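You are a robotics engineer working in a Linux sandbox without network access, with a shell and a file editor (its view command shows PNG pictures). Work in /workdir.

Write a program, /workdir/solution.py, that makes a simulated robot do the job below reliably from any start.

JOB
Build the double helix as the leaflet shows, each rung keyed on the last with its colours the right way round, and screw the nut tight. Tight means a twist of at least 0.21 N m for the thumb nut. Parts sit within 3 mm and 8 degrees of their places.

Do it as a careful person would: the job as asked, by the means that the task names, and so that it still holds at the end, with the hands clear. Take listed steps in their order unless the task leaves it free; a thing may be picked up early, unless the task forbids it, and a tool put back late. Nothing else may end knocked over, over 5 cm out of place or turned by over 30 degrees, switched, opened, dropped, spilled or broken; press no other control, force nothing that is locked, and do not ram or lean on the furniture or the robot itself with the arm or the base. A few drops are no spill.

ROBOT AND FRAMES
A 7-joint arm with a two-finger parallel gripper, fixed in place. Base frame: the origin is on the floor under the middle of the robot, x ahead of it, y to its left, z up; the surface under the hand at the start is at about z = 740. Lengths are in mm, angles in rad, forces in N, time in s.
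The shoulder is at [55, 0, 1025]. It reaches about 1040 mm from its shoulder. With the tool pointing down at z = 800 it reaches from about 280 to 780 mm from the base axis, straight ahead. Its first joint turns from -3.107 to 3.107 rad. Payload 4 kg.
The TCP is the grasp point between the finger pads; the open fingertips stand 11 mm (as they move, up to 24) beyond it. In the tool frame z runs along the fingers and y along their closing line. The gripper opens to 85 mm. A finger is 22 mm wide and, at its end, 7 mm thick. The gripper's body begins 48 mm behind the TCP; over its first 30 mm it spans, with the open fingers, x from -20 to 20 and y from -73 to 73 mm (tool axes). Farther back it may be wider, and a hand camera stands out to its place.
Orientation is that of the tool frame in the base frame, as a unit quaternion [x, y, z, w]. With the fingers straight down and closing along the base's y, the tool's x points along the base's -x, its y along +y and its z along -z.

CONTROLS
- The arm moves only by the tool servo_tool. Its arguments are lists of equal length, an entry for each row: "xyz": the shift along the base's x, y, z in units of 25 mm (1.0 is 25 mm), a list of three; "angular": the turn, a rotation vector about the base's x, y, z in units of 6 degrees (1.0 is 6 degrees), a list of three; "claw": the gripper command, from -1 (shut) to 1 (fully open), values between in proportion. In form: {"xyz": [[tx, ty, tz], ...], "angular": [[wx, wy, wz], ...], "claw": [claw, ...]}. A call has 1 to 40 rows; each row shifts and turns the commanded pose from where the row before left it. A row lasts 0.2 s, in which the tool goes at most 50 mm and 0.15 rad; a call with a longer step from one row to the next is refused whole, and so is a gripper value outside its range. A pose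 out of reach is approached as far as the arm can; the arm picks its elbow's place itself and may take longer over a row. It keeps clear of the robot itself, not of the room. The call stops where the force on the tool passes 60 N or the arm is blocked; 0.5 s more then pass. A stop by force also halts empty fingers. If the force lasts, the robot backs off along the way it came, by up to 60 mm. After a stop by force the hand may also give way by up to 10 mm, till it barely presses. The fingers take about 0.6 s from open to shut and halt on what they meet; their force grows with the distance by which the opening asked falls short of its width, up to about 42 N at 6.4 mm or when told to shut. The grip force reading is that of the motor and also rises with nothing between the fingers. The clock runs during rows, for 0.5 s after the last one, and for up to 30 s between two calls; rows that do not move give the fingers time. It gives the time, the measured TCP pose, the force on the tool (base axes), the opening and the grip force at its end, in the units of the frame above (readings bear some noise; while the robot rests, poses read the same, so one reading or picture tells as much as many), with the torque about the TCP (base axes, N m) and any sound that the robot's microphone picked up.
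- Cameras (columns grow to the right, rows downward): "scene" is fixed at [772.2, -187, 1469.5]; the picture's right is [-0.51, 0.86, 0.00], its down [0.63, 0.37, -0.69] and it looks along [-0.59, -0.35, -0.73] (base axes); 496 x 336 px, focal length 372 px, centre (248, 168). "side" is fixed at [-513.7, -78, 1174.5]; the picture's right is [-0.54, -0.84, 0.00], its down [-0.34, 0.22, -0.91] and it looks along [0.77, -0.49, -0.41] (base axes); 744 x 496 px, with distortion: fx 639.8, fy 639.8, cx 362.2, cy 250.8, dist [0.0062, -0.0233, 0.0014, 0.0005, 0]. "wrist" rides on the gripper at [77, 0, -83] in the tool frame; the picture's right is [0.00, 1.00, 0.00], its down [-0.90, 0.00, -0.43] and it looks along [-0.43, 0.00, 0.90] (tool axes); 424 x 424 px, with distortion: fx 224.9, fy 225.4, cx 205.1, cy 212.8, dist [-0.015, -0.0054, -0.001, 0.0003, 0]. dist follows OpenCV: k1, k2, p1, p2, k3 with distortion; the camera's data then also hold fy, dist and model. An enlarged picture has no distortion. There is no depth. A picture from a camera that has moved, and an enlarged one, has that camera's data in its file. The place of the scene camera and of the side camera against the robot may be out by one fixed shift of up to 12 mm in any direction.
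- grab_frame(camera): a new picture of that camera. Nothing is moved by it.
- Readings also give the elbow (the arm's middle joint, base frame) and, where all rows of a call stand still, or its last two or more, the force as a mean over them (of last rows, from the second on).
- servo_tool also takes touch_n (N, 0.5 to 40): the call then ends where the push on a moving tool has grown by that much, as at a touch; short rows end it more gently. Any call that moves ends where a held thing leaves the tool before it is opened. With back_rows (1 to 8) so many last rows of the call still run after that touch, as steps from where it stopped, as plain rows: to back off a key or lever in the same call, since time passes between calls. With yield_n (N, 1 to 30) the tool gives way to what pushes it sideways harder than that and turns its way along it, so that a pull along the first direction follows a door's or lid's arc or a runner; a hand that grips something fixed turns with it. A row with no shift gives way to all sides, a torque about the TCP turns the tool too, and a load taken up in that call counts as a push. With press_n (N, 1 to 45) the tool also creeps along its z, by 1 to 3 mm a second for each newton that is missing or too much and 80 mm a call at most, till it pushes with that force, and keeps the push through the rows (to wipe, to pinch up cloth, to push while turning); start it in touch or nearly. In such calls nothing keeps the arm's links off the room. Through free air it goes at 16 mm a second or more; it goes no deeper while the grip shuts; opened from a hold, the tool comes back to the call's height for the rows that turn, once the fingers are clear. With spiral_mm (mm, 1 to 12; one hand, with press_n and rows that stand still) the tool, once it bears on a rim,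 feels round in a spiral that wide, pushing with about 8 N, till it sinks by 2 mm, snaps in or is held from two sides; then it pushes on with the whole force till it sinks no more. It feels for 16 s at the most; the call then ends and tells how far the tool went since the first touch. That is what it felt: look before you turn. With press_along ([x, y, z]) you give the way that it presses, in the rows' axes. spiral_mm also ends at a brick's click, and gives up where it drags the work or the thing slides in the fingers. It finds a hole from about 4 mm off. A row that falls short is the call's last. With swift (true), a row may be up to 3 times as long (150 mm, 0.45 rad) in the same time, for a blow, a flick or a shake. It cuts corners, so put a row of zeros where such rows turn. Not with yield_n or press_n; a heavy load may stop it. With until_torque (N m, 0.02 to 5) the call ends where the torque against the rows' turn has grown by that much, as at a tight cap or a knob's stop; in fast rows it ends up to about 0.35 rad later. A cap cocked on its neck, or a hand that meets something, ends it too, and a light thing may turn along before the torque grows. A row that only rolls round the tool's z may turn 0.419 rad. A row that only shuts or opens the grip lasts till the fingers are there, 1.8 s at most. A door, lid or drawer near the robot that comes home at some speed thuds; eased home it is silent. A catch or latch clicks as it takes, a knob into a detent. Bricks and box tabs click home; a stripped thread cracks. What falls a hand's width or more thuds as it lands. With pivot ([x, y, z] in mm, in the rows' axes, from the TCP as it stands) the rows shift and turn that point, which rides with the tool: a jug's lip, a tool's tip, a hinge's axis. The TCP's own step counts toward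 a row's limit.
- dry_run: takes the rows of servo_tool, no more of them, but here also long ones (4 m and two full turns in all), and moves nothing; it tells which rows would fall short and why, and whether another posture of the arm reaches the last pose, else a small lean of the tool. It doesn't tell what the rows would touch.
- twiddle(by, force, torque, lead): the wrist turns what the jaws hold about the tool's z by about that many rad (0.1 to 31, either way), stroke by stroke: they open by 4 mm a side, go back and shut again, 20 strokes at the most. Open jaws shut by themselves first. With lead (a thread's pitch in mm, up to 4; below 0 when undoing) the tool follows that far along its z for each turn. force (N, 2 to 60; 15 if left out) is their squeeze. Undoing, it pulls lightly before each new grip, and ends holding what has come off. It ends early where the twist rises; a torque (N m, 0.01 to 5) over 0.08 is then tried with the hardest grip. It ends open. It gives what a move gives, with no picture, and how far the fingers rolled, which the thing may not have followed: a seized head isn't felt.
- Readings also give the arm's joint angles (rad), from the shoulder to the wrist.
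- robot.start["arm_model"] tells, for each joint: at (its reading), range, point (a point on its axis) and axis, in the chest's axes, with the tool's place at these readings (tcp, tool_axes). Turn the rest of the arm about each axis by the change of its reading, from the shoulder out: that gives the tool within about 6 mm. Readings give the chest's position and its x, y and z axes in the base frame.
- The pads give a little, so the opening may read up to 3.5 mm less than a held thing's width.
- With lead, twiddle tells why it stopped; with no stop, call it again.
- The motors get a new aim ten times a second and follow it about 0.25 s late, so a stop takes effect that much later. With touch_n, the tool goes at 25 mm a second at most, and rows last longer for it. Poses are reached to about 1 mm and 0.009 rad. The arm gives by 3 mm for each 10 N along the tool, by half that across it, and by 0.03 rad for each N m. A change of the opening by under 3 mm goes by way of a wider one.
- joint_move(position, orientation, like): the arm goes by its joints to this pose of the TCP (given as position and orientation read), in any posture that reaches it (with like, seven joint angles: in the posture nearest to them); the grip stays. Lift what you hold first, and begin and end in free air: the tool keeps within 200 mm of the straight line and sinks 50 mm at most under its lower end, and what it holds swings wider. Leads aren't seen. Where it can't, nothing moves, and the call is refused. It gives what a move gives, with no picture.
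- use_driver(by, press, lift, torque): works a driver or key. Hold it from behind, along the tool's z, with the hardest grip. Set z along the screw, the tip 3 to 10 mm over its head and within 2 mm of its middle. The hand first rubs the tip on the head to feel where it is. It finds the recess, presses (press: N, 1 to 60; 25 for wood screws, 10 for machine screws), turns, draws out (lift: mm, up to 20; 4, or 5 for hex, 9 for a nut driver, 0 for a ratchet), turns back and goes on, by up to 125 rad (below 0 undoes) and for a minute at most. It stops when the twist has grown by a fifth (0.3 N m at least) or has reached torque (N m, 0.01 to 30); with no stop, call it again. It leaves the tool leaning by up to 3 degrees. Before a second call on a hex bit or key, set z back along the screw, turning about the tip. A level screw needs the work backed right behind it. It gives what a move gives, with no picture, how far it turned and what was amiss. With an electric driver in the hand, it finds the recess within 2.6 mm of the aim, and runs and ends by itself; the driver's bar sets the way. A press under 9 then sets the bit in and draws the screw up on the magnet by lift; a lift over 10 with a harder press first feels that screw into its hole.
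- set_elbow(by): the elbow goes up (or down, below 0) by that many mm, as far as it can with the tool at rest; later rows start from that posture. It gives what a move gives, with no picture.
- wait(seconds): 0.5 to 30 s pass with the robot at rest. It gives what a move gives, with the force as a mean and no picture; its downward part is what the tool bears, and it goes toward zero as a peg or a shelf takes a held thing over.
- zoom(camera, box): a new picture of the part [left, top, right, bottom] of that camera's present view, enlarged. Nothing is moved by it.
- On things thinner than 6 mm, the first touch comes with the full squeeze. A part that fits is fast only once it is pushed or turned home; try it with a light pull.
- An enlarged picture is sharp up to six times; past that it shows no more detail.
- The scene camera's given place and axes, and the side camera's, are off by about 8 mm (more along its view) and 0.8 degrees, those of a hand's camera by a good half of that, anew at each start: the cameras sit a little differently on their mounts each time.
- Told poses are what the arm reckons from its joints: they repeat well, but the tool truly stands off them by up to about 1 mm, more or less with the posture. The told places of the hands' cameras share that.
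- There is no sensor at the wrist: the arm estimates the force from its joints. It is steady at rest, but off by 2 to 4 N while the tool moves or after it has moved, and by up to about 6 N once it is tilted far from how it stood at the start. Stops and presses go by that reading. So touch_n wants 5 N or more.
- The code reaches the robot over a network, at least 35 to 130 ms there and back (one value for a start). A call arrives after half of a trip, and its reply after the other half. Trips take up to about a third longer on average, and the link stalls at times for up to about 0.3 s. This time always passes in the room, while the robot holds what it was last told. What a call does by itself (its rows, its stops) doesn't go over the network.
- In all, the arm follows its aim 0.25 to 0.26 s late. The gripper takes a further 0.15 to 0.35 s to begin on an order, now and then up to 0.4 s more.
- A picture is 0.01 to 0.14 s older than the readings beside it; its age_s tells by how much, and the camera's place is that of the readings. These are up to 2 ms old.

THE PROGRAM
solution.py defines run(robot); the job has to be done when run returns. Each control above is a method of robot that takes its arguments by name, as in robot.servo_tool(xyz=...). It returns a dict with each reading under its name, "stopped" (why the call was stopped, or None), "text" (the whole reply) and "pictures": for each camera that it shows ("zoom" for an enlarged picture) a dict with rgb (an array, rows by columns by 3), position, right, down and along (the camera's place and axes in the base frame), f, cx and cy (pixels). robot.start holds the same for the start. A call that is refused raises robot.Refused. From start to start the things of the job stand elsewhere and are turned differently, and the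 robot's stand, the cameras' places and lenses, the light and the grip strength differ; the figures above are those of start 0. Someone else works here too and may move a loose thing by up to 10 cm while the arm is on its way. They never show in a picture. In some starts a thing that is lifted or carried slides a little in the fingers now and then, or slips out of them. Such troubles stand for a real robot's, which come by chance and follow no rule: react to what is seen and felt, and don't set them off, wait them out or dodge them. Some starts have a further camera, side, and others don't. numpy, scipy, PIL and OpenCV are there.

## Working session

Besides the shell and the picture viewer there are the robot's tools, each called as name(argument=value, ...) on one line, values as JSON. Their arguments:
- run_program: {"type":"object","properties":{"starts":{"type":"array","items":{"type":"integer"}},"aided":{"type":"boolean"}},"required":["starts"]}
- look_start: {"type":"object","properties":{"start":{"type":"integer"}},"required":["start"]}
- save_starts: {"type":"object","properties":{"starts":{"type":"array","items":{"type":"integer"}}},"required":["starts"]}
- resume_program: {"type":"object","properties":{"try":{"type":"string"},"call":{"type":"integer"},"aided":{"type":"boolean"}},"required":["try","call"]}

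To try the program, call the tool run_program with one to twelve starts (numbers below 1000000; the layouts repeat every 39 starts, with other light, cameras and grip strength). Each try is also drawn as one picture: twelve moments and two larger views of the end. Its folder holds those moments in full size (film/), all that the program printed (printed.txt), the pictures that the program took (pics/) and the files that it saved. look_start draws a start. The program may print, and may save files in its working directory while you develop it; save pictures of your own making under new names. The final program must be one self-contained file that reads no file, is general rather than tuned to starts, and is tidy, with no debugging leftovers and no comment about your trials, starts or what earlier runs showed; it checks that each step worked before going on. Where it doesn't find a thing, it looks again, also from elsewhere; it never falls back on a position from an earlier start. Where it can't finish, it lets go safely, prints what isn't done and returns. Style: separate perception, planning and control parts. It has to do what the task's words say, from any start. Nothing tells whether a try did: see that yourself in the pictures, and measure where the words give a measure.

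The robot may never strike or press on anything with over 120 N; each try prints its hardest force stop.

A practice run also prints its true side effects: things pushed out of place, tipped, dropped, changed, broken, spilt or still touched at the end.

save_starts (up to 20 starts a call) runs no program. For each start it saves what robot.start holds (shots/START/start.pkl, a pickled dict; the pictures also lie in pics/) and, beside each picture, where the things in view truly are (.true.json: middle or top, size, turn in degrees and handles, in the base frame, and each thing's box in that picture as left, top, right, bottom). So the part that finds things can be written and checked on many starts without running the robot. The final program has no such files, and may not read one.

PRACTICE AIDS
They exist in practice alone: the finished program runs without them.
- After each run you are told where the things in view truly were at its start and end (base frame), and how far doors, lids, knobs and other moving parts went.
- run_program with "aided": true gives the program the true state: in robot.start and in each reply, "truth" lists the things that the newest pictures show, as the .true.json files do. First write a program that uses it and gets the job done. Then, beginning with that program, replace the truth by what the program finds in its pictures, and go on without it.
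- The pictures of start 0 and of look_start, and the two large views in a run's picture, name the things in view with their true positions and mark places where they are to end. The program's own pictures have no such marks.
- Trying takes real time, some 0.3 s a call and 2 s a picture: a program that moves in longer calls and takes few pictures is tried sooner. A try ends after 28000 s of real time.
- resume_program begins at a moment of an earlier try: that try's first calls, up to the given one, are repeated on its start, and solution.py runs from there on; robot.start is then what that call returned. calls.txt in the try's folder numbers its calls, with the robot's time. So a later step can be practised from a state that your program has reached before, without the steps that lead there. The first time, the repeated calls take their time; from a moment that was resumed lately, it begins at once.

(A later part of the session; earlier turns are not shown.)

```bash
cd /workdir && cat src/d_view.py src/e_detect.py src/f_calib.py
```

```text
# --------------------------------------------------------------------------
# Perception: pictures and edge fitting
# --------------------------------------------------------------------------

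class View:
    """A picture without distortion and the pose of its camera (x right, y down, z along)."""

    def __init__(self, picture, mount=None, screens=()):
        rgb, self.f = np.asarray(picture["rgb"]), float(picture["f"])
        self.centre = np.array([picture["cx"], picture["cy"]], float) - 0.5
        if picture.get("dist") is not None:
            lens = np.array([[self.f, 0, self.centre[0]], [0, picture.get("fy", self.f), self.centre[1]], [0, 0, 1]])
            plain = lens.copy()
            plain[1, 1] = self.f
            rgb = cv2.undistort(rgb, lens, np.array(picture["dist"], float), None, plain)
        self.rgb = rgb.astype(np.float32)
        axes = np.array([picture["right"], picture["down"], picture["along"]], float).T
        self.told = Pose(picture["position"], Rotation.from_matrix(axes).as_matrix())
        self.mount = mount or Pose()
        self.screens = list(screens)

    @property
    def pose(self):
        return self.told @ self.mount

    def pixels(self, local):
        return self.centre + self.f * local[..., :2] / np.maximum(local[..., 2:], 1e-3)

    def project(self, points):
        return self.pixels(self.pose.inv()(points))

    def rays(self, uv):
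        uv = (np.asarray(uv, float) - self.centre) / self.f
        return unit(np.concatenate([uv, np.ones_like(uv[..., :1])], -1) @ self.pose.R.T)

    def on_plane(self, uv, z):
        rays, eye = self.rays(uv), self.pose.p
        return eye + rays * ((z - eye[2]) / np.minimum(rays[..., 2:], -1e-3))

    def shows(self, points, border=2.0):
        """Which points lie in the picture and are not behind something known."""
        points = np.atleast_2d(points)
        local = self.pose.inv()(points)
        uv = self.pixels(local)
        size = np.array(self.rgb.shape[1::-1]) - 1
        ok = (local[:, 2] > 1) & (uv > border).all(1) & (uv < size - border).all(1)
        for shapes, pose in self.screens:
            back = pose.inv()
            ok &= ~hidden_by(shapes, back(points), back(self.pose.p), 0.0)
        return ok

    def sample(self, uv, image=None):
        uv = np.asarray(uv, np.float32)
        return cv2.remap(self.rgb if image is None else image, uv[..., 0], uv[..., 1], cv2.INTER_LINEAR,
                         borderMode=cv2.BORDER_REPLICATE)


class Match:
    """The edges of a placed model, each paired with the edge found near it in one view."""

    def __init__(self, view, shapes, pose, reach_mm):
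        self.view = view
        points, tangents = visible_outline(shapes, pose.inv()(view.pose.p))
        depth = np.linalg.norm(pose(points) - view.pose.p, axis=1)
        self.scale = view.f / max(np.median(depth), 1.0)
        reach = int(np.clip(reach_mm * self.scale, 2.5, 70) + 0.5)
        keep = view.shows(pose(points), border=4)
        points, tangents = points[keep], tangents[keep]
        self.expected = len(points)
        uv = view.project(pose(points))
        along = unit(view.project(pose(points + 0.1 * tangents)) - uv)
        normal = along[:, ::-1] * [1, -1]
        offset, strength = self.search(uv, along, normal, reach) if len(points) else (np.zeros(0),) * 2
        found = strength > EDGE_CONTRAST
        self.points, self.normal = points[found], normal[found]
        self.target = (uv + offset[:, None] * normal)[found]
        self.weight = np.sqrt(np.minimum(strength[found] / (4 * EDGE_CONTRAST), 1))

    def search(self, uv, along, normal, reach):
        """Offset and contrast of the best edge on each normal."""
        s = np.arange(-reach - 4, reach + 4.1, 0.5)
        line = uv[:, None] + s[None, :, None] * normal[:, None]
        colour = np.mean([self.view.sample(line + k * along[:, None]) for k in (-2, -1, 0, 1, 2)], 0)
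        slope = np.linalg.norm(ndimage.gaussian_filter1d(colour, 2.0, axis=1, order=1), axis=2) * 2
        slope /= ndimage.uniform_filter1d(colour.mean(2), 13, axis=1) + 25
        peak = (slope >= np.roll(slope, 1, 1)) & (slope > np.roll(slope, -1, 1)) & (np.abs(s) <= reach)
        score = np.where(peak, np.minimum(slope, 6 * EDGE_CONTRAST + 0.1 * slope), 0)
        best = np.clip((score * np.exp(-0.8 * (s / reach) ** 2)).argmax(1), 1, len(s) - 2)
        rows = np.arange(len(uv))
        a, b, c = (slope[rows, best + k] for k in (-1, 0, 1))
        offset = s[best] + 0.25 * np.clip((a - c) / np.minimum(a - 2 * b + c, -1e-9), -2, 2)
        return offset, np.where(peak[rows, best], b, 0)

    def errors(self, pose, camera=None):
        """Pixels between each model edge and its partner."""
        local = ((camera or self.view.pose).inv() @ pose)(self.points)
        return ((self.view.pixels(local) - self.target) * self.normal).sum(1)


def robust_solve(residuals, steps, spread, prior=None, rounds=5):
    """Least squares that ignores stray edges. `residuals(x)` gives errors and their weights."""
    x = np.zeros(len(steps))
    e, w = residuals(x)
    J = np.stack([(residuals(d)[0] - e) / h for d, h in zip(np.diag(steps), steps)], 1)
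    for k in range(rounds):
        c = w * w / (1 + (e / spread) ** 2) ** (1 if k < 2 else 2)
        H, g = (J.T * c) @ J + 1e-9 * np.eye(len(x)), (J.T * c) @ e
        if prior is not None:
            stiffness, offset = prior
            H, g = H + np.diag(stiffness), g + stiffness * (x + offset)
        x = x - np.linalg.solve(H, g)
        e = residuals(x)[0]
    return x


def fit(views, shapes, start, reaches, slack):
    """Pull a model onto the edges in the views, searching ever closer (`reaches`, in mm).

    `slack` tells how far the model may leave `start` along and about its own axes.
    Returns the pose and the share of its outline that the pictures confirm.
    """
    pose, stiffness = start, 1 / np.asarray(slack, float) ** 2
    for reach in reaches:
        matches = [m for m in (Match(view, shapes, pose, reach) for view in views) if len(m.points)]
        if sum(len(m.points) for m in matches) < 12:
            return pose, 0.0
        spread = np.concatenate([np.full(len(m.points), max(0.4 * reach * m.scale, 0.7)) for m in matches])
        weight = np.concatenate([m.weight for m in matches]) / spread
        away = start.inv() @ pose

        def residuals(x):
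            return np.concatenate([m.errors(pose @ Pose.step(x)) for m in matches]), weight

        pose = pose @ Pose.step(robust_solve(residuals, [0.01] * 3 + [1e-4] * 3, spread,
                                             (stiffness, np.r_[away.p, rotvec(away.R)])))
    good = sum(int((np.abs(m.errors(pose)) < max(0.8, 0.18 * m.scale)).sum()) for m in matches)
    return pose, good / sum(m.expected for m in matches)
# --------------------------------------------------------------------------
# Perception: finding things on the table
# --------------------------------------------------------------------------

HUES = {"red": (345, 12), "orange": (20, 38), "yellow": (38, 62), "green": (95, 165),
        "blue": (200, 240), "purple": (252, 300)}
LYING = (30, 30, 0.3, 0.001, 0.001, 0.5)        # slack of a thing that lies flat on the table


class Colours:
    """Colour classes of a picture, with its grey tones as the measure of light and colour cast."""

    def __init__(self, rgb, valid):
        pixels = rgb[valid] if valid.sum() > 50 else rgb.reshape(-1, 3)
        greyish = pixels[(np.ptp(pixels, axis=1) < 0.3 * pixels.max(1)) & (pixels.mean(1) > 55)]
        grey = np.median(greyish if len(greyish) > 20 else pixels, axis=0) + 1e-3
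        balanced = (rgb / grey).astype(np.float32)
        self.hue, self.saturation, self.value = cv2.split(cv2.cvtColor(balanced, cv2.COLOR_RGB2HSV))
        self.valid = valid

    def mask(self, name):
        low, high = HUES[name]
        return self.valid & ((self.hue - low) % 360 <= (high - low) % 360) \
            & (self.saturation > 0.3) & (self.value > 0.3)


class TableMap(Colours):
    """A view redrawn as seen from straight above, true to scale at height z."""

    CELL = 2.0

    def __init__(self, view, z, centre, radius):
        self.origin, self.z = np.asarray(centre[:2]) - radius, z
        ticks = np.arange(0, 2 * radius, self.CELL)
        cells = np.stack(np.meshgrid(ticks, ticks), -1) / self.CELL
        points = self.place(cells)
        coarse = points[::3, ::3]
        valid = view.shows(coarse.reshape(-1, 3)).reshape(coarse.shape[:2])
        valid = np.repeat(np.repeat(valid, 3, 0), 3, 1)[:len(ticks), :len(ticks)]
        smooth = cv2.GaussianBlur(view.rgb, (0, 0), max(0.4 * self.CELL * view.f / (view.pose.p[2] - z), 0.3))
        super().__init__(view.sample(view.project(points), smooth), valid)

    def place(self, cells):
        xy = self.origin + np.asarray(cells, float) * self.CELL
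        return np.concatenate([xy, np.full_like(xy[..., :1], self.z)], -1)

    def blobs(self, name, smallest, largest):
        """Middles of the patches of a colour whose area lies between the bounds."""
        mask = cv2.morphologyEx(self.mask(name).astype(np.uint8), cv2.MORPH_CLOSE, np.ones((4, 4), np.uint8))
        _, _, stats, middles = cv2.connectedComponentsWithStats(mask)
        area = stats[1:, cv2.CC_STAT_AREA] * self.CELL ** 2
        return list(self.place(middles[1:][(area > smallest) & (area < largest)] - 1))

    def ring_share(self, mask, inner, outer):
        """For each cell, the share of the ring around it that the mask covers, and the share in view."""
        ticks = np.arange(-int(outer / self.CELL), int(outer / self.CELL) + 1) * self.CELL
        r = np.hypot(*np.meshgrid(ticks, ticks))
        ring = ((r >= inner) & (r <= outer)).astype(np.float32)
        covered, seen = (cv2.filter2D(m.astype(np.float32), -1, ring / ring.sum(), borderType=cv2.BORDER_CONSTANT)
                         for m in (mask & self.valid, self.valid))
        return covered / np.maximum(seen, 0.05), seen

    def peaks(self, score, least, apart):
        top = ndimage.maximum_filter(score, int(2 * apart / self.CELL))
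        rows, columns = np.nonzero((score == top) & (score > least))
        found = []
        for i in np.argsort(-score[rows, columns]):
            p = self.place((columns[i], rows[i]))
            if all(np.linalg.norm(p - q) > apart for q in found):
                found.append(p)
        return found

    def share_near(self, mask, point, radius):
        rows, columns = np.ogrid[:mask.shape[0], :mask.shape[1]]
        cell = (point[:2] - self.origin) / self.CELL
        near = np.hypot(columns - cell[0], rows - cell[1]) * self.CELL <= radius
        return float(mask[near].mean()) if near.any() else 0.0


def find_rungs(view, table, centre, radius):
    """(colour, pose, confidence) of each rung; the pose's x points along the arm of that colour."""
    chart, found = TableMap(view, table + 13, centre, radius), []
    for colour in ("red", "green"):
        others = chart.blobs(PARTNER[colour], 130, 1100)
        for a, b in itertools.product(chart.blobs(colour, 130, 1100), others):
            if 46 < np.linalg.norm(a - b) < 74:
                guess = Pose.flat((a + b) / 2 - UP * 13, bearing(a - b))
                found.append((colour, *fit([view], RUNG, guess, (4, 2.5, 1.5), LYING)))
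    return found


def find_stand(view, table, centre, radius):
    """(pose, confidence) of each dark disc of the stand's size that bears an orange label."""
    chart, found = TableMap(view, table + 12, centre, radius), []
    dark = (chart.value < 0.68) & (chart.saturation < 0.35)
    rim, seen = chart.ring_share(dark, 58, 67)
    score = (rim - chart.ring_share(dark, 82, 92)[0]) * (seen > 0.55)
    rows, columns = np.nonzero(chart.mask("orange"))
    orange = chart.place(np.stack([columns, rows], 1))
    for p in chart.peaks(score, 0.35, 80)[:3]:
        r = np.linalg.norm(orange - p, axis=1)
        label = orange[(r > 30) & (r < 68)] - p
        if len(label) * chart.CELL ** 2 < 120:
            continue
        yaw = bearing(np.median(label, axis=0)) + np.pi / 2
        guesses = [Pose.flat(p - UP * 12, yaw + d) for d in (0, -0.2, 0.2)]
        found.append(max((fit([view], STAND_BASE, g, (9, 6, 4, 2.5, 1.5), (30, 30, 5, 0.001, 0.001, 0.5))
                          for g in guesses), key=lambda f: f[1]))
    return found


def find_nuts(view, table, centre, radius):
    """(pose, confidence) of each dark spot of the nut's size on bare table."""
    chart = TableMap(view, table + 12, centre, radius)
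    dark = (chart.value < 0.62) & (chart.saturation < 0.4)
    bare = (chart.value > 0.66) & (chart.value < 1.3) & (chart.saturation < 0.2)
    core, seen = chart.ring_share(dark, 0, 13)
    around, seen_around = chart.ring_share(bare, 30, 40)
    score = np.minimum(core, around + 0.2) * (seen > 0.95) * (seen_around > 0.6)
    score = cv2.GaussianBlur(score + 0.3 * chart.ring_share(dark, 0, 24)[0] * (score > 0.6), (0, 0), 1.0)
    return [fit([view], NUT, Pose.flat(p - UP * 12, 0), (5, 3, 2), LYING) for p in chart.peaks(score, 0.8, 40)[:6]]


def leaflet_pattern():
    """Sample points on and before the leaflet, and how bright each is (1 is the bare table)."""
    paper = [leaflet_point(np.linspace(-195, 195, 9), 14), leaflet_point(np.linspace(-195, 195, 9), 108),
             leaflet_point(-198, np.linspace(40, 280, 6)), leaflet_point(198, np.linspace(40, 280, 6)),
             leaflet_point(np.linspace(140, 195, 3), 310)]
    ink = leaflet_point([-164, -164, 25, 25, 138, 118, 158, 138, 138], [222, 214, 30, 50, 50, 50, 50, 30, 70])
    table = [(x, -16, 0) for x in np.linspace(-195, 195, 9)] + [(x, y, 0) for x in (-230, 230) for y in (-5, 12)]
    points = np.vstack(paper + [ink, table])
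    return points, np.repeat([1.4, 0.55, 1.0], [sum(map(len, paper)), len(ink), len(table)])


def find_leaflet(views, table, centre, radius):
    """The pose at which the leaflet's pattern agrees best with the views, and how well."""
    points, expected = leaflet_pattern()
    lights = []
    for view in views:
        colours = Colours(view.rgb, np.ones(view.rgb.shape[:2], bool))
        lights.append(cv2.GaussianBlur(colours.value * (1 - colours.saturation), (0, 0), view.f / 250))

    def agreement(places, yaw):
        total, votes = np.zeros(len(places)), np.zeros(len(places))
        world = (places[:, None] + Pose.flat((0, 0, 0), yaw)(points)).reshape(-1, 3)
        for view, light in zip(views, lights):
            seen = view.shows(world).reshape(len(places), -1).astype(np.float32)
            seen *= ((view.pose.p - places) @ Pose.flat((0, 0, 0), yaw)((0, -0.808, 0.589)) > 50)[:, None]
            value = view.sample(view.project(world).reshape(len(places), -1, 2), light)
            n = seen.sum(1, keepdims=True) + 1e-6
            a, b = ((v - (v * seen).sum(1, keepdims=True) / n) * seen for v in (value, expected[None]))
            share = n[:, 0] / len(points)
            weight = share * (share > 0.5)
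            total += weight * (a * b).sum(1) / np.sqrt(((a * a).sum(1) + 0.1) * ((b * b).sum(1) + 0.1))
            votes += weight
        return total / (votes + 0.25)

    def best_of(middle, span, step, yaws):
        ticks = np.arange(-span, span + step / 2, step)
        places = np.array([(middle[0] + x, middle[1] + y, table) for x in ticks for y in ticks])
        scores = [agreement(places, yaw) for yaw in yaws]
        return sorted(((s.max(), places[s.argmax()], yaw) for s, yaw in zip(scores, yaws)), key=lambda c: -c[0])

    rough = best_of(centre, radius, 16, np.arange(0, 2 * np.pi, 0.09))[:5]
    score, place, yaw = max((best_of(p, 18, 3, yaw + np.arange(-0.09, 0.1, 0.015))[0] for _, p, yaw in rough),
                            key=lambda c: c[0])
    return Pose.flat(place, yaw), float(score)
# --------------------------------------------------------------------------
# Perception: where the wrist camera really sits
# --------------------------------------------------------------------------

def calibrate(sightings, stand):
    """Solve for the camera's offset on its mount and the stand's pose.

    `sightings` pairs the views from one place with the stand's pose as fitted to them alone.
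    Returns the mount, the stand and, for each place, how far (mm) its views still disagree.
    """
    places = [[m for m in (Match(view, STAND, pose, 0.5) for view in views) if len(m.points)]
              for views, pose in sightings]

    def placed(x):
        return Pose.step(x), Pose.flat(stand.p + x[6:9], stand.yaw + x[9])

    def misses(x):
        mount, model = placed(x)
        return [np.concatenate([m.errors(model, m.view.told @ mount) / m.scale for m in place]) for place in places]

    stiffness = 1 / np.array([5, 5, 5, 0.01, 0.01, 0.01, 50, 50, 0.6, 1]) ** 2
    offset = np.r_[np.zeros(8), stand.p[2] - TABLE_Z, 0]
    x = robust_solve(lambda x: (np.concatenate(misses(x)), 0.7), [0.01] * 3 + [1e-4] * 3 + [0.01] * 3 + [1e-4],
                     4.0, (stiffness, offset), rounds=8)
    return (*placed(x), [float(np.percentile(np.abs(m), 80)) for m in misses(x)])
```

```bash
cd /workdir && cat src/g_plan.py src/h_control.py dev/x1.py dev/build.sh dev/boot.py
```

```text
# --------------------------------------------------------------------------
# Planning: grips, reach, clearance and routes
# --------------------------------------------------------------------------

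LEAN = np.radians(20)       # keeps the hand's body off the rod down to the lowest seat
RUNG_OPENING = 30.0
NUT_OPENING = 48.0
HOVER = 55.0                # height over a grip from which the hand looks and sets out
DOWNWARD = np.diag([1.0, -1.0, -1.0])


def tool_axes(yaw, lean=0.0, side=0.0):
    """Fingers down and the camera toward `yaw`; the body leans that way by `lean`, to the left by `side`."""
    return turn(UP * yaw) @ turn((-side, 0, 0)) @ turn((0, lean, 0)) @ DOWNWARD


def rung_grip(lean=LEAN, side=0.0):
    """The tool's pose on a rung's +x arm, between the hub and the purple ball."""
    axes = tool_axes(0, lean, side)
    tips = np.array([28 - 9 * lean, 0, 2.5 + 11 * abs(np.sin(lean)) + 17 * abs(np.sin(side))])
    return Pose(tips - fingertip(ARM_WIDTH) * axes[:, 2], axes)


def nut_grip(yaw, lean=0.0):
    """The tool's pose on the nut, with the pads' middle line through the middle of the knob."""
    axes = tool_axes(yaw, lean)
    beyond = (9.0 - 11 * abs(np.sin(lean))) / np.cos(lean)
    return Pose(UP * 12 - (fingertip(NUT_WIDTH) - beyond) * axes[:, 2], axes)


class Reach:
    """What the arm can do with its elbow up."""

    def __init__(self, start):
        model = start["arm_model"]
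        chest = Pose(start["chest position"], np.array(start["chest axes"]).T)
        joints = chest(model["point"])
        self.shoulder = np.array([*joints[0, :2], joints[1, 2]])
        self.upper, self.fore, self.hand = (
            np.linalg.norm(a - b) for a, b in ((joints[3], joints[1]), (joints[5], joints[3]),
                                               (chest(model["tcp"]), joints[5])))
        self.longest = self.upper + self.fore

    def wrist(self, pose):
        return pose.p - self.hand * pose.R[:, 2] - self.shoulder

    def posture(self, pose):
        """Shoulder to wrist distance, the wrist's bend (all of it, and the part along the arm) and its roll."""
        wrist = self.wrist(pose)
        span = np.linalg.norm(wrist)
        corner = np.arccos(np.clip((span ** 2 + self.fore ** 2 - self.upper ** 2) / (2 * span * self.fore), -1, 1))
        pitch = np.arcsin(wrist[2] / span) - corner
        out = heading(bearing(wrist))
        forearm = out * np.cos(pitch) + UP * np.sin(pitch)
        axis = np.cross(forearm, pose.R[:, 2])
        roll = np.arctan2(axis @ pose.R[:, 0], -axis @ pose.R[:, 1])
        return span, np.arccos(forearm @ pose.R[:, 2]), axis @ np.cross(UP, out), roll

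    def strain(self, pose):
        """Zero in comfort, rising toward the joints' ends, infinite beyond them."""
        span, bend, forward, roll = self.posture(pose)
        margins = np.array([(self.longest - 7 - span) / 40, (span - 275) / 50, (1.95 - bend) / 0.15,
                            (forward - 0.1) / 0.25])
        if margins.min() < 0:
            return np.inf
        return float((np.maximum(1 - margins, 0) ** 2).sum() + 0.7 * max(abs(roll) - 2.9, 0) / 0.25)

    def within(self, pose):
        """The pose, moved toward or away from the shoulder until the arm has some room left."""
        wrist = self.wrist(pose)
        radius = np.hypot(wrist[0], wrist[1])
        near, far = (np.sqrt(max(span ** 2 - wrist[2] ** 2, 200.0 ** 2)) for span in (285, self.longest - 14))
        return pose.shifted(heading(bearing(wrist)) * (np.clip(radius, near, far) - radius))

    def swing(self, a, roll, b):
        """The turn about the vertical from a to b that keeps the last joint (now at `roll`) in its range."""
        here, there = bearing(self.wrist(a)), bearing(self.wrist(b))
        target = self.posture(b)[3]
        return (wrap(there - here) + target + wrap(b.yaw - there - target)
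                - roll - wrap(a.yaw - here - roll))


def hand_spheres(opening, load=None):
    """Centres (tool frame) and radii of spheres that enclose the hand and its load."""
    half, tip = opening / 2, fingertip(opening)
    spheres = [(0, 0, z, 42) for z in (-115, -150, -190, -230)] + [(0, 0, -300, 55)]
    spheres += [(-38, 0, -92, 20), (-38, 0, -112, 20), (79, 0, -93, 24), (52, 0, -115, 14)]
    for s in (-1, 1):
        spheres += [(x, s * (half + 4), z, 7) for x in (-5, 5) for z in (tip - 6, tip - 16, tip - 26)]
        spheres += [(x, s * (half + y), tip - z, 11) for x in (-8, 8) for y, z in ((8, 37), (21, 47), (29, 62))]
        spheres += [(0, s * (43 + 0.25 * half), -62, 22), (0, s * 20, -72, 28), (58, s * 25, -150, 28)]
    if load is not None:
        spheres += [(*load((x, 0, 12)), 16) for x in (-50, -25, 0, 25, 50)]
    spheres = np.array(spheres, float)
    return spheres[:, :3], spheres[:, 3]


class Thing:
    """A loose part on the table. A rung's kind is the colour of its +x arm."""

    def __init__(self, kind, pose):
        self.kind, self.pose = kind, pose

    @property
    def body(self):
        return Drum(16, 0, NUT_HEIGHT) if self.kind == "nut" else RUNG_BODY

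    def by_arm(self, colour):
        """The rung's pose with x along the arm of that colour, or None if it has none."""
        if colour == self.kind:
            return self.pose
        return self.pose @ HALF_TURN if colour == PARTNER.get(self.kind) else None


RUNG_BODY = Block.box((-58, -22, 0), (58, 22, 25))


class Scene:
    """What is known of the table."""

    def __init__(self):
        self.table = TABLE_Z
        self.stand = None
        self.levels = 0
        self.leaflet = None
        self.things = []
        self.ground = None

    def mark_ground(self, robot_at):
        """The job's things and the robot outline the ground that is free of other people's things."""
        points = [t.pose.p for t in self.things] + [self.stand.p, robot_at]
        points += list(self.leaflet(leaflet_point([-210, 210], 150)))
        points = np.array(points)[:, :2]
        if self.ground is not None:
            points = np.vstack([points, self.ground.points[self.ground.vertices]])
        self.ground = ConvexHull(points)

    def overhang(self, points):
        """How far points lie outside that ground."""
        planes = self.ground.equations
        return (np.atleast_2d(points)[:, :2] @ planes[:, :2].T + planes[:, 2]).max(1)

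    def obstacles(self, without=()):
        solids = [(t.body, t.pose) for t in self.things if t not in without]
        if self.leaflet is not None:
            solids.append((LEAFLET_BODY, self.leaflet))
        if self.stand is not None and "stand" not in without:
            top = COLLAR_TOP + self.levels * HUB_HEIGHT + 9
            solids += [(Drum(70, 0, 17), self.stand), (Drum(5, 0, ROD_TOP + NUT_HEIGHT), self.stand),
                       (Drum(59 if self.levels else 15, 0, top), self.stand)]
        return solids

    def clearance(self, poses, opening, load=None, without=()):
        """The least gap between the hand, at each of the poses, and the things on the table."""
        centres, radii = hand_spheres(opening, load)
        points, radii = np.vstack([pose(centres) for pose in poses]), np.tile(radii, len(poses))
        gaps = np.full(len(points), 200.0)
        for solid, place in self.obstacles(without):
            gaps = np.minimum(gaps, solid.distance(place.inv()(points)) - radii)
        if self.ground is not None:
            low = points[:, 2] - radii < self.table + 270
            gaps[low] = np.minimum(gaps, 150 - self.overhang(points) - radii)[low]
        return gaps.reshape(len(poses), -1).min(1)


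LEAFLET_BODY = leaflet_body(5)


def pose_cost(scene, reach, poses, opening, without=()):
    """How awkward it is to hold these poses: infinite if one is out of reach or touches something."""
    strain = max(reach.strain(pose) for pose in poses)
    if not np.isfinite(strain):
        return np.inf
    gap = scene.clearance(poses, opening, without=without).min()
    return strain + 2 * max(1 - gap / 25, 0) ** 2 if gap > 4 else np.inf


def route(scene, reach, a, roll, b, opening, load=None, without=()):
    """Poses from a to b: up, round the shoulder at the lowest height that is clear, and down."""
    swing = reach.swing(a, roll, b)
    polar = [(np.linalg.norm(v[:2]), bearing(v)) for v in (a.p - reach.shoulder, b.p - reach.shoulder)]
    arc = wrap(polar[1][1] - polar[0][1])
    level_a, level_b = turn(-UP * a.yaw) @ a.R, turn(-UP * b.yaw) @ b.R
    lean = rotvec(level_b @ level_a.T)
    count = int(max(np.linalg.norm(b.p - a.p) / 20, abs(swing) / 0.1, np.linalg.norm(lean) / 0.1)) + 2

    def across(s, z, inward):
        radius = polar[0][0] + s * (polar[1][0] - polar[0][0]) - inward * np.sin(np.pi * s)
        p = reach.shoulder + radius * heading(polar[0][1] + s * arc)
        return Pose((p[0], p[1], z), turn(UP * (a.yaw + s * swing)) @ turn(s * lean) @ level_a)

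    def column(pose, z):
        return [reach.within(pose.raised(dz)) for dz in np.linspace(0, z - pose.p[2], int((z - pose.p[2]) / 20) + 2)[1:]]

    ends = scene.clearance([a, b], opening, load, without)
    best = None
    lowest = max(a.p[2], b.p[2])
    for z in np.arange(lowest, max(lowest, scene.table + 350) + 1, 30):
        for inward in (0, 70, 140, -70):
            legs = [column(a, z), [reach.within(across(s, z, inward)) for s in np.linspace(0, 1, count)[1:]],
                    column(b, z)[-2::-1] + [b]]
            poses = [pose for leg in legs for pose in leg]
            away = np.array([[sum(np.multiply(pose.gap(end), (1, 100))) for end in (a, b)] for pose in poses])
            wanted = np.minimum((ends - 6 + 0.1 * away).min(1), 22)
            spare = (scene.clearance(poses, opening, load, without) - wanted).min()
            if spare >= 0:
                return legs
            if best is None or spare > best[0]:
                best = spare, legs
    return best[1] if best[0] > -10 else None
# --------------------------------------------------------------------------
# Control: the hand and the cameras
# --------------------------------------------------------------------------

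class Hand:
    """Moves the tool. `aim` follows the commanded pose and `pose` the measured one."""

    def __init__(self, robot):
        self.robot, self.claw = robot, 1.0
        self.take(robot.start, anchor=True)

    def take(self, reply, anchor=False):
        self.reply = reply
        self.pose = Pose(reply["position"], Rotation.from_quat(reply["orientation"]).as_matrix())
        self.opening, self.roll = reply["opening"], reply["joint angles"][6]
        if anchor:
            self.aim = self.pose

    def follow(self, poses, step=40.0, **options):
        """Go through the poses, in rows of at most `step` mm. Tells whether the last one was reached."""
        shifts, turns, last = [], [], self.aim
        for pose in poses:
            shift, spin = pose.p - last.p, rotvec(pose.R @ last.R.T)
            count = int(max(np.linalg.norm(shift) / step, np.linalg.norm(spin) / 0.14)) + 1
            shifts += [(shift / count / 25).tolist()] * count
            turns += [(spin / count / np.radians(6)).tolist()] * count
            last = pose
        self.aim = last
        for i in range(0, len(shifts), 40):
            rows = shifts[i:i + 40]
            self.take(self.robot.servo_tool(xyz=rows, angular=turns[i:i + 40], claw=[self.claw] * len(rows),
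                                            **options))
            if self.reply["stopped"]:
                break
        distance, angle = self.pose.gap(self.aim)
        if self.reply["stopped"] or distance > 3 or angle > 0.03:
            self.aim = self.pose
            return False
        return True

    def go(self, pose, step=25.0):
        return self.follow([pose], step)

    def steer(self, pose, step=10.0):
        """A move through free air; part of what the tool misses by is made up in the next move."""
        reached = self.go(pose, step)
        self.aim = Pose(self.aim.p + 0.6 * (self.pose.p - self.aim.p),
                        turn(0.4 * rotvec(self.pose.R @ self.aim.R.T)) @ self.aim.R)
        return reached

    def feel(self, pose, step, force):
        """A straight move that ends at a touch. Tells whether it got through without one."""
        start = self.aim
        if self.follow([pose], step, touch_n=force):
            return True
        if "row's line" in (self.reply["stopped"] or ""):
            way = pose.p - start.p
            share = (self.pose.p - start.p) @ way / max(way @ way, 1e-9)
            spin = np.clip(share, 0, 1) * rotvec(pose.R @ start.R.T)
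            self.aim = Pose(start.p + share * way, turn(spin) @ start.R)
        return False

    def settle(self):
        self.take(self.robot.wait(seconds=0.6))

    def open_to(self, opening):
        self.claw = float(np.clip(opening / 42.5 - 1, -1, 1))
        still = [[0.0, 0.0, 0.0]] * 2
        self.take(self.robot.servo_tool(xyz=still, angular=still, claw=[self.claw] * 2))

    def shut(self):
        self.open_to(0)


class Eyes:
    """Takes pictures; those of the wrist camera come with the calibrated mount and the fingers' outline."""

    def __init__(self, robot, hand):
        self.robot, self.hand = robot, hand
        self.mount, self.calibrated = Pose(), False
        self.first = View(robot.start["pictures"]["wrist"])
        self.camera = hand.pose.inv() @ self.first.told

    def wrist_view(self, picture, screens):
        fingers = finger_screens(self.hand.opening, 1.0 if self.calibrated else 9.0)
        return View(picture, self.mount, [(fingers, self.hand.pose), *screens])

    def frame(self, camera="wrist", screens=()):
        picture = self.robot.grab_frame(camera=camera)["pictures"][camera]
        return self.wrist_view(picture, screens) if camera == "wrist" else View(picture)

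    def close_up(self, points, margin, screens=()):
        """An enlarged picture of the wrist camera around the points, with `margin` mm to spare."""
        local = (self.hand.pose @ self.camera @ self.mount).inv()(np.atleast_2d(points))
        uv, spare = self.first.pixels(local), margin * self.first.f / np.maximum(local[:, 2:], 30)
        low, high = (uv - spare).min(0), (uv + spare).max(0)
        size = np.array(self.first.rgb.shape[1::-1])
        side = np.clip((high - low).max(), size.max() / 6, size.min())
        corner = np.clip((low + high - side) / 2, 0, size - side)
        box = np.clip([*corner, *(corner + side)], 0, size.max()).round(1).tolist()
        return self.wrist_view(self.robot.zoom(camera="wrist", box=box)["pictures"]["zoom"], screens)
def show(tag,h):
    o=h.reply; print(tag,o['position'],'err',(h.pose.p-h.aim.p).round(1),'F',o['force'],o['ft_torque'],o['opening'],o['gripper_force'],o['stopped'],np.round(o['joint angles'],2),o['time'],[l for l in o['text'].split('\n') if l.split(':')[0] not in ('time','position','orientation','force','ft_torque','opening','gripper_force','joint angles','elbow','chest position','chest axes',"joints allow a turn about the tool's z of")])
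def P(p): return '%s %s'%(p.p.round(2),np.degrees(rotvec(turn(-UP*p.yaw)@p.R))[:2].round(2))+' yaw %.2f'%np.degrees(p.yaw)
FREE=(10,10,10,.05,.05,.05)
def run(robot):
    np.set_printoptions(suppress=True,precision=2,linewidth=200)
    hand=Hand(robot); eyes=Eyes(robot,hand); reach=Reach(robot.start); scene=Scene()
    T=robot.start['truth']
    pose=lambda t:Pose.flat((*t['centre'][:2],740),np.radians(t['yaw']))
    scene.stand=pose([t for t in T if 'stand' in t['name']][0])
    scene.leaflet=pose([t for t in T if 'leaflet' in t['name']][0])@Pose((0,-96.5,0))
    scene.things=[Thing(t['name'].split()[0],pose(t)) for t in T if 'rung' in t['name']]
    def travel(b,load=None,without=()):
        legs=route(scene,reach,hand.aim,hand.roll,b,hand.opening,load,without)
        ok=hand.follow([p for l in legs for p in l+[l[-1]]]); hand.settle(); show('travel %s pred %s'%(ok,np.round(reach.posture(b),2)),hand)
    sight=[]; out=bearing(scene.stand.p-reach.shoulder)
    for dy,lean in ((2.6,.35),(1.3,0),(0,-.25),(-1.4,.1),(-2.6,.35)):
        R=tool_axes(out+dy,lean)
        travel(reach.within(Pose(scene.stand.p+heading(out+dy)*(30+lean*20)+UP*280,R)))
        v=eyes.frame(); s,q=max(find_stand(v,740,scene.stand.p,150),key=lambda f:f[1])
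        vs=[eyes.close_up(s.p+UP*10,80),eyes.close_up(s.p+UP*200,22)]
        s,q1=fit(vs[:1],STAND,s,(3,2,1,.6),(10,10,10,.01,.01,.1))
        s,q2=fit(vs,STAND,s,(4,3,2,1,.6,.4),FREE); print(P(s),q,q1,q2)
        sight.append((vs,s))
    eyes.mount,scene.stand,miss=calibrate(sight,scene.stand,Pose()); eyes.calibrated=True
    print('mount',eyes.mount.p,np.degrees(rotvec(eyes.mount.R)),P(scene.stand),miss)
    for level in range(2):
        best=[]
        for colour,half in ((STRAND[level],Pose()),(PARTNER[STRAND[level]],HALF_TURN)):
            place=scene.stand@seat(level)@half
            c1=pose_cost(scene,reach,[place@rung_grip(),(place@rung_grip()).raised(240)],24,('stand',))
            for t in scene.things:
                if t.by_arm(colour) is not None:
                    g=t.by_arm(colour)@rung_grip()
                    best.append((c1+pose_cost(scene,reach,[g,g.raised(HOVER)],30,(t,)),c1,colour,t,half))
        print([(round(b[0],2),round(b[1],2),b[2]) for b in best])
        _,_,colour,t,half=min(best,key=lambda b:b[0])
        hand.open_to(30); r=t.by_arm(colour)
        travel((r@rung_grip()).raised(HOVER))
        v=eyes.close_up(r([(-50,0,10),(50,0,10)]),22)
        r,q=fit([v],RUNG,r,(3,2,1,.6,.4),(10,10,2,.002,.002,.1)); print('rung',P(r),q)
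        g=Pose.flat(r.p,r.yaw)@rung_grip()
        hand.go(g.raised(15)); hand.go(g,step=5,touch_n=10); show('at grip',hand)
        def inhand(r):
            v=eyes.close_up(r([(0,0,17),(50,0,10),(50,16,19)]),12)
            r,q=fit([v],RUNG,r,(2,1,.6,.3),FREE); print('  held',P(r),'in tool',P(hand.pose.inv()@r),q); return hand.pose.inv()@r
        load=inhand(r)
        hand.shut(); show('shut',hand); load=inhand(hand.pose@load)
        scene.things.remove(t)
        hand.go(g.raised(HOVER)); show('lift',hand); load=inhand(hand.pose@load)
        def over(z): return scene.stand@Pose.flat(UP*z,level*TWIST)@half@load.inv()
        travel(over(ROD_TOP+45),load); load=inhand(hand.pose@load)
        sc=helix_screens(scene.stand,level)+[(RUNG,hand.pose@load)]
        vs=[eyes.close_up(scene.stand.p+UP*10,80,sc),eyes.close_up(scene.stand.p+UP*200,22,sc)]
        s,q=fit(vs,STAND,scene.stand,(2,1,.6,.4),(10,10,2,.003,.003,.1)); print('stand',P(s),'tip',s(UP*214),q)
        scene.stand=Pose.flat(s(UP*214)-UP*214,s.yaw)
        for z in (20,10,4):
            w=over(ROD_TOP+z); err=(hand.pose@load).p-(hand.aim@load).p
            hand.go(w,step=8); show('hover bore err %s'%((hand.pose@load).p-scene.stand.p).round(2),hand)
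        robot.zoom(camera='side',box=[365,130,415,180])
        load=inhand(hand.pose@load)
        hand.go(over(ROD_TOP-20),step=3,touch_n=6); show('in',hand); inhand(hand.pose@load)
        z=COLLAR_TOP+17*level
        hand.go(over(z+8),step=5,touch_n=7); show('down',hand); inhand(hand.pose@load)
        robot.zoom(camera='side',box=[300,130,480,310])
        hand.go(over(z-2),step=2,touch_n=6); show('seat',hand); inhand(hand.pose@load)
        hand.open_to(24); show('open',hand); r=hand.pose@load; inhand(r)
        hand.go(hand.aim.raised(45)); scene.levels+=1
        v=eyes.close_up(r([(-50,0,10),(50,0,10)]),22)
        r,q=fit([v],RUNG,r,(3,2,1,.6,.4),FREE); print('placed',P(scene.stand.inv()@r),q)
        hand.go(hand.aim.shifted(r.R[:,0]*40))
#!/bin/bash
# usage: build.sh [extra files]
cd /workdir; python3 - "$@" <<'PY'
import glob,sys
open('solution.py','w').write('\n\n'.join(open(f).read() for f in sorted(glob.glob('src/*.py'))+sys.argv[1:]))
PY
python3 -m py_compile solution.py
import sys,glob,json,pickle,time
sys.path.insert(0,'/workdir/dev')
from util import load
for _f in sorted(glob.glob('/workdir/src/*.py')): exec(compile(open(_f).read(),_f,'exec'))
np.set_printoptions(suppress=True,precision=2,linewidth=200)
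def draw(view,S,pose,k=1,im=None,col=(0,0,255)):
    if im is None: im=cv2.resize(view.rgb[:,:,::-1].astype(np.uint8),None,fx=k,fy=k,interpolation=cv2.INTER_CUBIC)
    P,_=visible_outline(S,pose.inv()(view.pose.p)); P=pose(P); P=P[view.shows(P)]
    for u in view.project(P): cv2.circle(im,tuple(np.round((u+.5)*k*8-4).astype(int)),9,col,-1,cv2.LINE_AA,3)
    return im
def truth(i):
    T={}
    for f in glob.glob(f'/workdir/shots/{i}/pics/*.true.json'):
        for t in json.load(open(f))['things']: T[(t['name'],tuple(t['centre']))]=t
    return list(T.values())
```

```bash
cd /workdir && cat runs/007_start0/printed.txt | cut -c1-420; cat runs/007_start0/calls.txt | cut -c1-200 | head -120
```

```text
travel True pred [537.15   0.98   0.8   -2.31] [190.2, -523.9, 1020.2] err [0.1 0.1 0.2] F [-0.1, 0.9, -0.8] [-0.21, -0.05, 0.11] 85.2 0.1 None [-0.39  0.84  1.61  1.56 -0.86  1.26 -3.06] 7.0 ['mean force: [0.09, 0.91, -0.85]']
[ 185.85 -563.27  744.64] [-0.57 -0.12] yaw -77.22 0.36609336609336607 0.2814569536423841 0.3049095607235142
travel True pred [655.25   1.5    1.    -1.25] [209.2, -558.7, 1020.1] err [1.3 2.2 0.1] F [-0.8, 1.0, 1.2] [-0.05, -0.15, 0.13] 85.2 0.0 None [-1.15  0.69  0.35  0.97 -0.22  1.52  1.38] 20.9 ['mean force: [-0.6, 0.95, 1.11]']
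[ 173.03 -560.49  744.65] [-0.03  0.4 ] yaw -74.50 0.6732673267326733 0.6626506024096386 0.856492027334852
travel True pred [597.69   1.1    0.89  -0.  ] [184.4, -581.0, 1020.0] err [1.2 2.5 0. ] F [1.4, 1.2, -0.7] [-0.27, 0.07, 0.12] 85.2 0.1 None [-1.01  0.57  0.63  1.28 -0.4   1.16  0.28] 27.1 ['mean force: [1.33, 1.4, -0.84]']
[ 174.81 -554.05  743.2 ] [0.29 0.17] yaw -74.52 0.6548223350253807 0.8492753623188406 0.8548387096774194
travel True pred [659.18   1.54   0.99   1.29] [149.8, -569.2, 1020.0] err [1.5 1.6 0. ] F [-0.1, 0.7, 1.3] [-0.09, 0.03, 0.04] 85.2 0.1 None [-1.11  0.78  0.88  0.96 -0.66  1.66 -0.98] 33.2 ['mean force: [-0.15, 0.77, 1.0]']
[ 181.01 -556.51  744.66] [ 0.19 -0.35] yaw -74.44 0.6014492753623188 0.8678678678678678 0.8394495412844036
travel False pred [537.15   0.98   0.8    2.31] [154.9, -527.8, 1020.1] err [0.2 0.  0.1] F [-0.6, 1.0, -0.4] [-0.25, -0.33, 0.17] 85.2 0.2 None [-2.26  0.87 -1.55  1.51  0.9   1.24  3.06] 47.5 ['mean force: [-0.73, 1.06, -0.35]']
[ 180.52 -560.69  745.42] [-0.26 -0.29] yaw -74.62 0.6073170731707317 0.8211920529801324 0.8397932816537468
mount [-3.56 -5.03  2.62] [0.21 0.29 0.22] [ 177.72 -559.44  739.36] [0. 0.] yaw -74.67 10.318754833970985
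[(inf, inf, 'red'), (inf, inf, 'red'), (np.float64(inf), inf, 'red'), (inf, inf, 'red'), (inf, inf, 'red'), (inf, 0.42, 'yellow'), (inf, 0.42, 'yellow'), (inf, 0.42, 'yellow'), (inf, 0.42, 'yellow'), (np.float64(0.45), 0.42, 'yellow')]
travel False pred [538.8    0.58   0.52  -2.26] [258.0, -526.4, 960.5] err [-0.1  0.   0.2] F [-1.2, 0.2, 1.3] [-0.01, -0.11, 0.09] 30.4 0.1 None [-1.1   0.96  0.2   0.66 -0.04  1.85  0.37] 61.0 ['mean force: [-1.33, 0.15, 1.32]']
rung [ 402.61 -552.35  739.54] [-0.02 -0.01] yaw 94.03 0.9770114942528736
at grip [400.2, -519.5, 768.9] err [-0.1 -0.1  0.6] F [1.4, 0.9, 0.3] [-0.1, 0.05, 0.21] 30.4 0.0 None [-1.02  0.89 -0.21  1.54  0.72  0.55  1.96] 66.8 []
  held [ 402.36 -552.9   739.8 ] [0.1  0.02] yaw 93.99 in tool [-21.57  -0.22  38.75] [-177.08    0.06] yaw -0.02 0.9306930693069307
shut [400.2, -519.5, 768.8] err [-0.1 -0.1  0.5] F [-0.2, 0.8, -0.1] [-0.26, -0.17, 0.23] 13.9 41.8 None [-1.02  0.89 -0.21  1.54  0.73  0.54  1.96] 68.3 ['mean force: [-0.17, 0.72, -0.04]']
  held [ 402.74 -553.    740.08] [0.32 0.06] yaw 94.28 in tool [-21.83  -0.09  38.43] [-176.9     0.12] yaw 0.18 0.9491525423728814
lift [400.6, -519.8, 824.3] err [ 0.3 -0.4  1. ] F [-0.1, 1.4, -2.1] [-0.4, -0.04, 0.1] 13.9 41.8 None [-1.06  0.8  -0.28  1.51  0.67  0.66  2.04] 69.6 []
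  held [ 403.24 -553.4   795.17] [0.03 0.11] yaw 94.31 in tool [-21.78  -0.04  38.86] [-177.19    0.04] yaw 0.23 0.9338842975206612
travel True pred [523.93   0.89   0.78   3.04] [169.1, -527.2, 1028.1] err [ 0.4 -0.2  0.5] F [0.6, 0.8, -1.7] [-0.27, -0.24, 0.06] 13.9 42.4 None [-1.8   0.4  -0.6   1.55  0.28  0.92  3.  ] 77.7 ['mean force: [0.59, 0.68, -1.45]']
  held [ 178.29 -559.58  999.13] [-0.3  -0.14] yaw 105.71 in tool [-21.99  -0.09  38.58] [177.31   0.01] yaw 0.09 0.9230769230769231
stand [ 177.39 -559.39  739.67] [-0.02  0.11] yaw -74.48 tip [ 177.59 -559.76  953.67] 0.8260869565217391
hover bore err [  0.29  -0.5  234.77] [168.6, -527.9, 1003.4] err [-0.  -0.7  0.8] F [-0.2, 0.7, 0.4] [-0.09, -0.14, 0.29] 13.9 42.0 None [-1.85  0.44 -0.66  1.6   0.35  0.86  2.93] 79.5 []
hover bore err [  0.79  -0.01 223.86] [169.2, -527.4, 992.5] err [ 0.6 -0.2 -0.1] F [-0.1, 1.1, -0.2] [-0.21, -0.05, 0.23] 13.9 41.9 None [-1.84  0.45 -0.65  1.62  0.36  0.83  2.92] 80.5 []
hover bore err [  0.39  -0.6  218.87] [168.7, -528.0, 987.5] err [ 0.1 -0.8  0.9] F [0.0, 1.0, 0.5] [-0.31, -0.04, 0.2] 13.9 41.3 None [-1.84  0.45 -0.65  1.64  0.37  0.82  2.92] 81.3 []
  held [ 177.7  -559.8   958.44] [ 0.35 -0.31] yaw 105.74 in tool [-21.38  -0.22  38.46] [-176.53    0.21] yaw 0.08 0.8130081300813008
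in [168.4, -527.9, 962.2] err [-0.1 -0.1 -0.4] F [-1.2, 3.0, 0.2] [-0.06, -0.05, 0.19] 13.9 42.0 None [-1.87  0.5  -0.7   1.68  0.45  0.75  2.85] 83.9 []
  held [ 177.79 -560.23  933.38] [-0.38 -0.08] yaw 105.73 in tool [-21.93  -0.23  38.51] [-176.73    0.16] yaw 0.03 0.75
down [168.3, -527.9, 960.8] err [0. 0. 0.] F [-0.8, 1.0, -0.3] [-0.23, -0.23, 0.21] 13.9 42.6 stopped in row 2: the force on the tool changed by as much as was asked; the commanded pose now lies on the row's line, as far along as the tool got [-1.87  0.5  -0.7   1.69  0.45  0.74  2.85] 85.2 ["stopped in row 2: the force on the tool changed by as much as was asked; the commanded pose now lies on the row's line, as far
  held [ 177.75 -559.81  932.13] [-0.62  0.05] yaw 105.82 in tool [-21.5   -0.09  38.3 ] [-176.98    0.09] yaw 0.03 0.775
seat [168.3, -527.8, 960.7] err [0. 0. 0.] F [-0.9, 1.7, -0.3] [-0.3, -0.09, 0.14] 13.9 41.8 stopped in row 3: the force on the tool changed by as much as was asked; the commanded pose now lies on the row's line, as far along as the tool got [-1.87  0.5  -0.7   1.69  0.45  0.74  2.85] 86.6 ["stopped in row 3: the force on the tool changed by as much as was asked; the commanded pose now lies on the row's line, as far 
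  held [ 177.66 -559.71  932.01] [-0.65  0.07] yaw 105.81 in tool [-21.47  -0.18  38.31] [-177.01    0.08] yaw 0.04 0.7983193277310925
open [168.9, -528.7, 960.6] err [ 0.6 -0.9 -0.1] F [-0.4, 1.0, 0.1] [-0.22, -0.31, 0.13] 23.6 0.2 None [-1.87  0.5  -0.7   1.69  0.45  0.74  2.85] 88.1 ['mean force: [-0.45, 1.63, 0.16]', 'heard: thud']
  held [ 178.85 -562.59  930.72] [-1.31  0.21] yaw 105.62 in tool [-23.01  -0.16  40.13] [177.05   0.08] yaw 0.23 0.32222222222222224
placed [ -1.59   0.46 193.57] [-2.11 -1.28] yaw 179.47 0.17509727626459143
[(inf, inf, 'green'), (inf, inf, 'green'), (np.float64(inf), inf, 'green'), (inf, inf, 'green'), (inf, inf, 'green'), (np.float64(0.11), 0.0, 'blue'), (0.0, 0.0, 'blue'), (0.95, 0.0, 'blue'), (np.float64(0.09), 0.0, 'blue'), (0.43, 0.0, 'blue')]
travel False pred [597.52   0.72   0.63  -2.32] [538.3, -481.3, 1006.9] err [-0.4 -0.2  0.1] F [0.3, 0.8, -0.5] [-0.1, 0.06, 0.18] 29.5 0.1 None [-0.25  1.27  2.01  1.03 -1.55  1.75 -3.06] 108.0 ['mean force: [0.59, 0.98, -0.33]']
rung [ 549.56 -512.11  739.69] [ 0.03 -0.04] yaw 105.64 0.9473684210526315
at grip [541.0, -480.9, 767.6] err [ 0.3 -0.6 -0.8] F [-0.1, 0.0, 1.3] [-0.12, -0.09, 0.22] 29.5 0.0 None [-0.15  1.64  1.84  1.31 -1.76  1.47 -3.01] 111.9 []
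  held [ 549.85 -511.86  739.85] [0.15 0.06] yaw 105.57 in tool [-20.97   0.34  36.97] [177.28   0.02] yaw -0.03 0.9313725490196079
shut [540.8, -480.9, 767.5] err [ 0.1 -0.6 -0.9] F [0.0, -0.3, 1.9] [-0.01, -0.1, 0.18] 13.9 42.3 None [-0.15  1.64  1.84  1.31 -1.76  1.47 -3.01] 113.5 ['mean force: [-0.11, -0.25, 2.13]']
  held [ 549.47 -511.85  739.94] [0.1  0.03] yaw 105.90 in tool [-20.98   0.17  36.78] [177.12   0.07] yaw -0.38 0.9112903225806451
lift [539.7, -480.6, 822.9] err [-1.  -0.3 -0.5] F [0.3, 0.7, -2.9] [-0.24, -0.08, 0.2] 13.9 41.6 None [-0.16  1.56  1.9   1.29 -1.7   1.55 -3.01] 114.8 []
  held [ 548.57 -511.56  795.31] [-0.26 -0.02] yaw 105.93 in tool [-21.03   0.36  36.83] [176.74   0.17] yaw -0.41 0.904
travel False pred [555.8    1.06   0.84   2.16] [430.7, -540.8, 957.7] err [0.1 0.  0.1] F [-0.1, 0.7, 1.9] [-0.16, 0.05, 0.15] 13.9 41.4 None [-1.08  1.24  1.35  0.02 -1.67  2.04 -1.1 ] 125.4 ['mean force: [-0.26, 0.42, 2.02]']
  held [ 446.81 -513.03  930.  ] [ 1.27 -0.4 ] yaw -119.03 in tool [-21.15   0.32  36.75] [176.85   0.14] yaw -0.20 0.808
stand [ 177.36 -559.68  739.36] [-0.01 -0.01] yaw -74.48 tip [ 177.4  -559.62  953.36] 0.5555555555555556
hover bore err [  1.29  -0.78 234.61] [153.5, -540.4, 1001.6] err [ 1.4 -0.9  0.8] F [0.8, 1.0, -1.4] [-0.22, -0.05, -0.04] 13.9 41.8 None [-0.79  0.82  1.48  1.52 -1.16  1.54 -1.54] 133.7 []
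hover bore err [  1.19  -0.68 224.61] [153.4, -540.3, 991.6] err [ 1.3 -0.8  0.8] F [0.5, 1.2, 0.8] [-0.34, -0.04, 0.13] 13.9 41.6 None [-0.79  0.83  1.47  1.54 -1.17  1.53 -1.53] 134.6 []
hover bore err [  1.09  -0.78 217.91] [153.3, -540.4, 984.9] err [ 1.2 -0.9  0.1] F [0.8, 0.3, 1.9] [-0.09, -0.01, 0.1] 13.9 41.9 None [-0.79  0.84  1.46  1.55 -1.17  1.52 -1.52] 135.4 []
  held [ 178.75 -560.67  957.47] [-0.13 -0.27] yaw 141.50 in tool [-21.57   0.28  36.69] [176.78   0.16] yaw -0.22 0.8968253968253969
in [152.8, -540.1, 974.5] err [0. 0. 0.] F [-0.7, 1.0, -0.9] [-0.29, -0.1, 0.14] 13.9 42.4 stopped in row 6: the force on the tool changed by as much as was asked; the commanded pose now lies on the row's line, as far along as the tool got [-0.8   0.85  1.45  1.57 -1.18  1.5  -1.5 ] 137.5 ["stopped in row 6: the force on the tool changed by as much as was asked; the commanded pose now lies on the row's line, as far a
  held [ 178.17 -560.25  946.75] [-0.12 -0.33] yaw 141.55 in tool [-21.41   0.32  36.9 ] [176.76   0.17] yaw -0.23 0.872
down [153.0, -539.6, 959.4] err [0. 0. 0.] F [-0.6, 2.2, -0.4] [-0.18, -0.09, 0.11] 13.9 41.5 stopped in row 5: the force on the tool changed by as much as was asked; the commanded pose now lies on the row's line, as far along as the tool got [-0.8   0.86  1.43  1.6  -1.2   1.47 -1.48] 139.2 ["stopped in row 5: the force on the tool changed by as much as was asked; the commanded pose now lies on the row's line, as fa
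  held [ 178.28 -559.66  931.48] [-0.09 -0.33] yaw 141.59 in tool [-21.24   0.35  37.01] [176.78   0.16] yaw -0.28 0.832
seat [153.0, -540.0, 810.6] err [0. 0. 0.] F [-1.0, 4.6, 5.7] [-0.19, -0.15, 0.19] 13.9 41.6 None [-0.86  1.07  1.25  1.77 -1.46  1.29 -1.24] 155.9 []
  held [ 177.49 -559.86  783.21] [ 0.16 -0.31] yaw 141.68 in tool [-20.43  -0.11  36.43] [177.03   0.06] yaw -0.28 0.71900826446281
open [152.8, -540.1, 810.6] err [-0.2 -0.1  0. ] F [0.9, 0.8, 0.5] [-0.28, 0.0, 0.18] 23.6 0.0 None [-0.86  1.07  1.25  1.77 -1.46  1.29 -1.24] 157.8 ['mean force: [0.83, 0.7, 0.55]']
  held [ 177.5  -559.94  783.23] [-0.   -0.13] yaw 141.71 in tool [-20.57   0.03  36.46] [176.92   0.11] yaw -0.30 0.8426966292134831
placed [ 0.17  0.17 43.82] [ 0.02 -0.16] yaw -143.88 0.728
1 5.8 s servo_tool
2 7.0 s wait
3 7.1 s grab_frame
4 7.3 s zoom
5 7.4 s zoom
6 16.1 s servo_tool
7 19.7 s servo_tool
8 20.9 s wait
9 21.0 s grab_frame
10 21.2 s zoom
11 21.3 s zoom
12 25.8 s servo_tool
13 27.1 s wait
14 27.2 s grab_frame
15 27.4 s zoom
16 27.5 s zoom
17 32.0 s servo_tool
18 33.2 s wait
19 33.3 s grab_frame
20 33.5 s zoom
21 33.6 s zoom
22 42.2 s servo_tool
23 46.2 s servo_tool
24 47.5 s wait
25 47.6 s grab_frame
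26 47.8 s zoom
27 47.9 s zoom
28 49.6 s servo_tool
29 57.5 s servo_tool
30 58.4 s servo_tool
31 59.8 s servo_tool
32 61.0 s wait
33 61.1 s zoom
34 65.4 s servo_tool
35 66.8 s servo_tool
36 66.9 s zoom
37 68.3 s servo_tool
38 68.4 s zoom
39 69.6 s servo_tool
40 69.7 s zoom
41 76.5 s servo_tool
42 77.7 s wait
43 77.8 s zoom
44 78.0 s zoom
45 78.1 s zoom
46 79.5 s servo_tool
47 80.5 s servo_tool
48 81.3 s servo_tool
49 81.4 s zoom
50 81.5 s zoom
51 83.9 s servo_tool
52 84.0 s zoom
53 85.2 s servo_tool
54 85.2 s zoom
55 85.4 s zoom
56 86.6 s servo_tool
57 86.7 s zoom
58 88.1 s servo_tool
59 88.2 s zoom
60 89.2 s servo_tool
61 89.3 s zoom
62 90.4 s servo_tool
63 91.5 s servo_tool
64 100.3 s servo_tool
65 106.8 s servo_tool
66 108.0 s wait
67 108.1 s zoom
68 110.5 s servo_tool
69 111.9 s servo_tool
70 112.0 s zoom
71 113.5 s servo_tool
72 113.5 s zoom
73 114.8 s servo_tool
74 114.9 s zoom
75 117.1 s servo_tool
76 123.3 s servo_tool
77 124.2 s servo_tool
78 125.4 s wait
79 125.5 s zoom
80 125.7 s zoom
81 125.8 s zoom
82 133.7 s servo_tool
83 134.6 s servo_tool
84 135.4 s servo_tool
85 135.5 s zoom
86 135.6 s zoom
87 137.5 s servo_tool
88 137.6 s zoom
89 139.2 s servo_tool
90 139.3 s zoom
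91 139.4 s zoom
92 148.1 s servo_tool
93 155.9 s servo_tool
94 155.9 s zoom
95 157.8 s servo_tool
96 157.9 s zoom
97 158.9 s servo_tool
98 159.0 s zoom
99 160.1 s servo_tool
```

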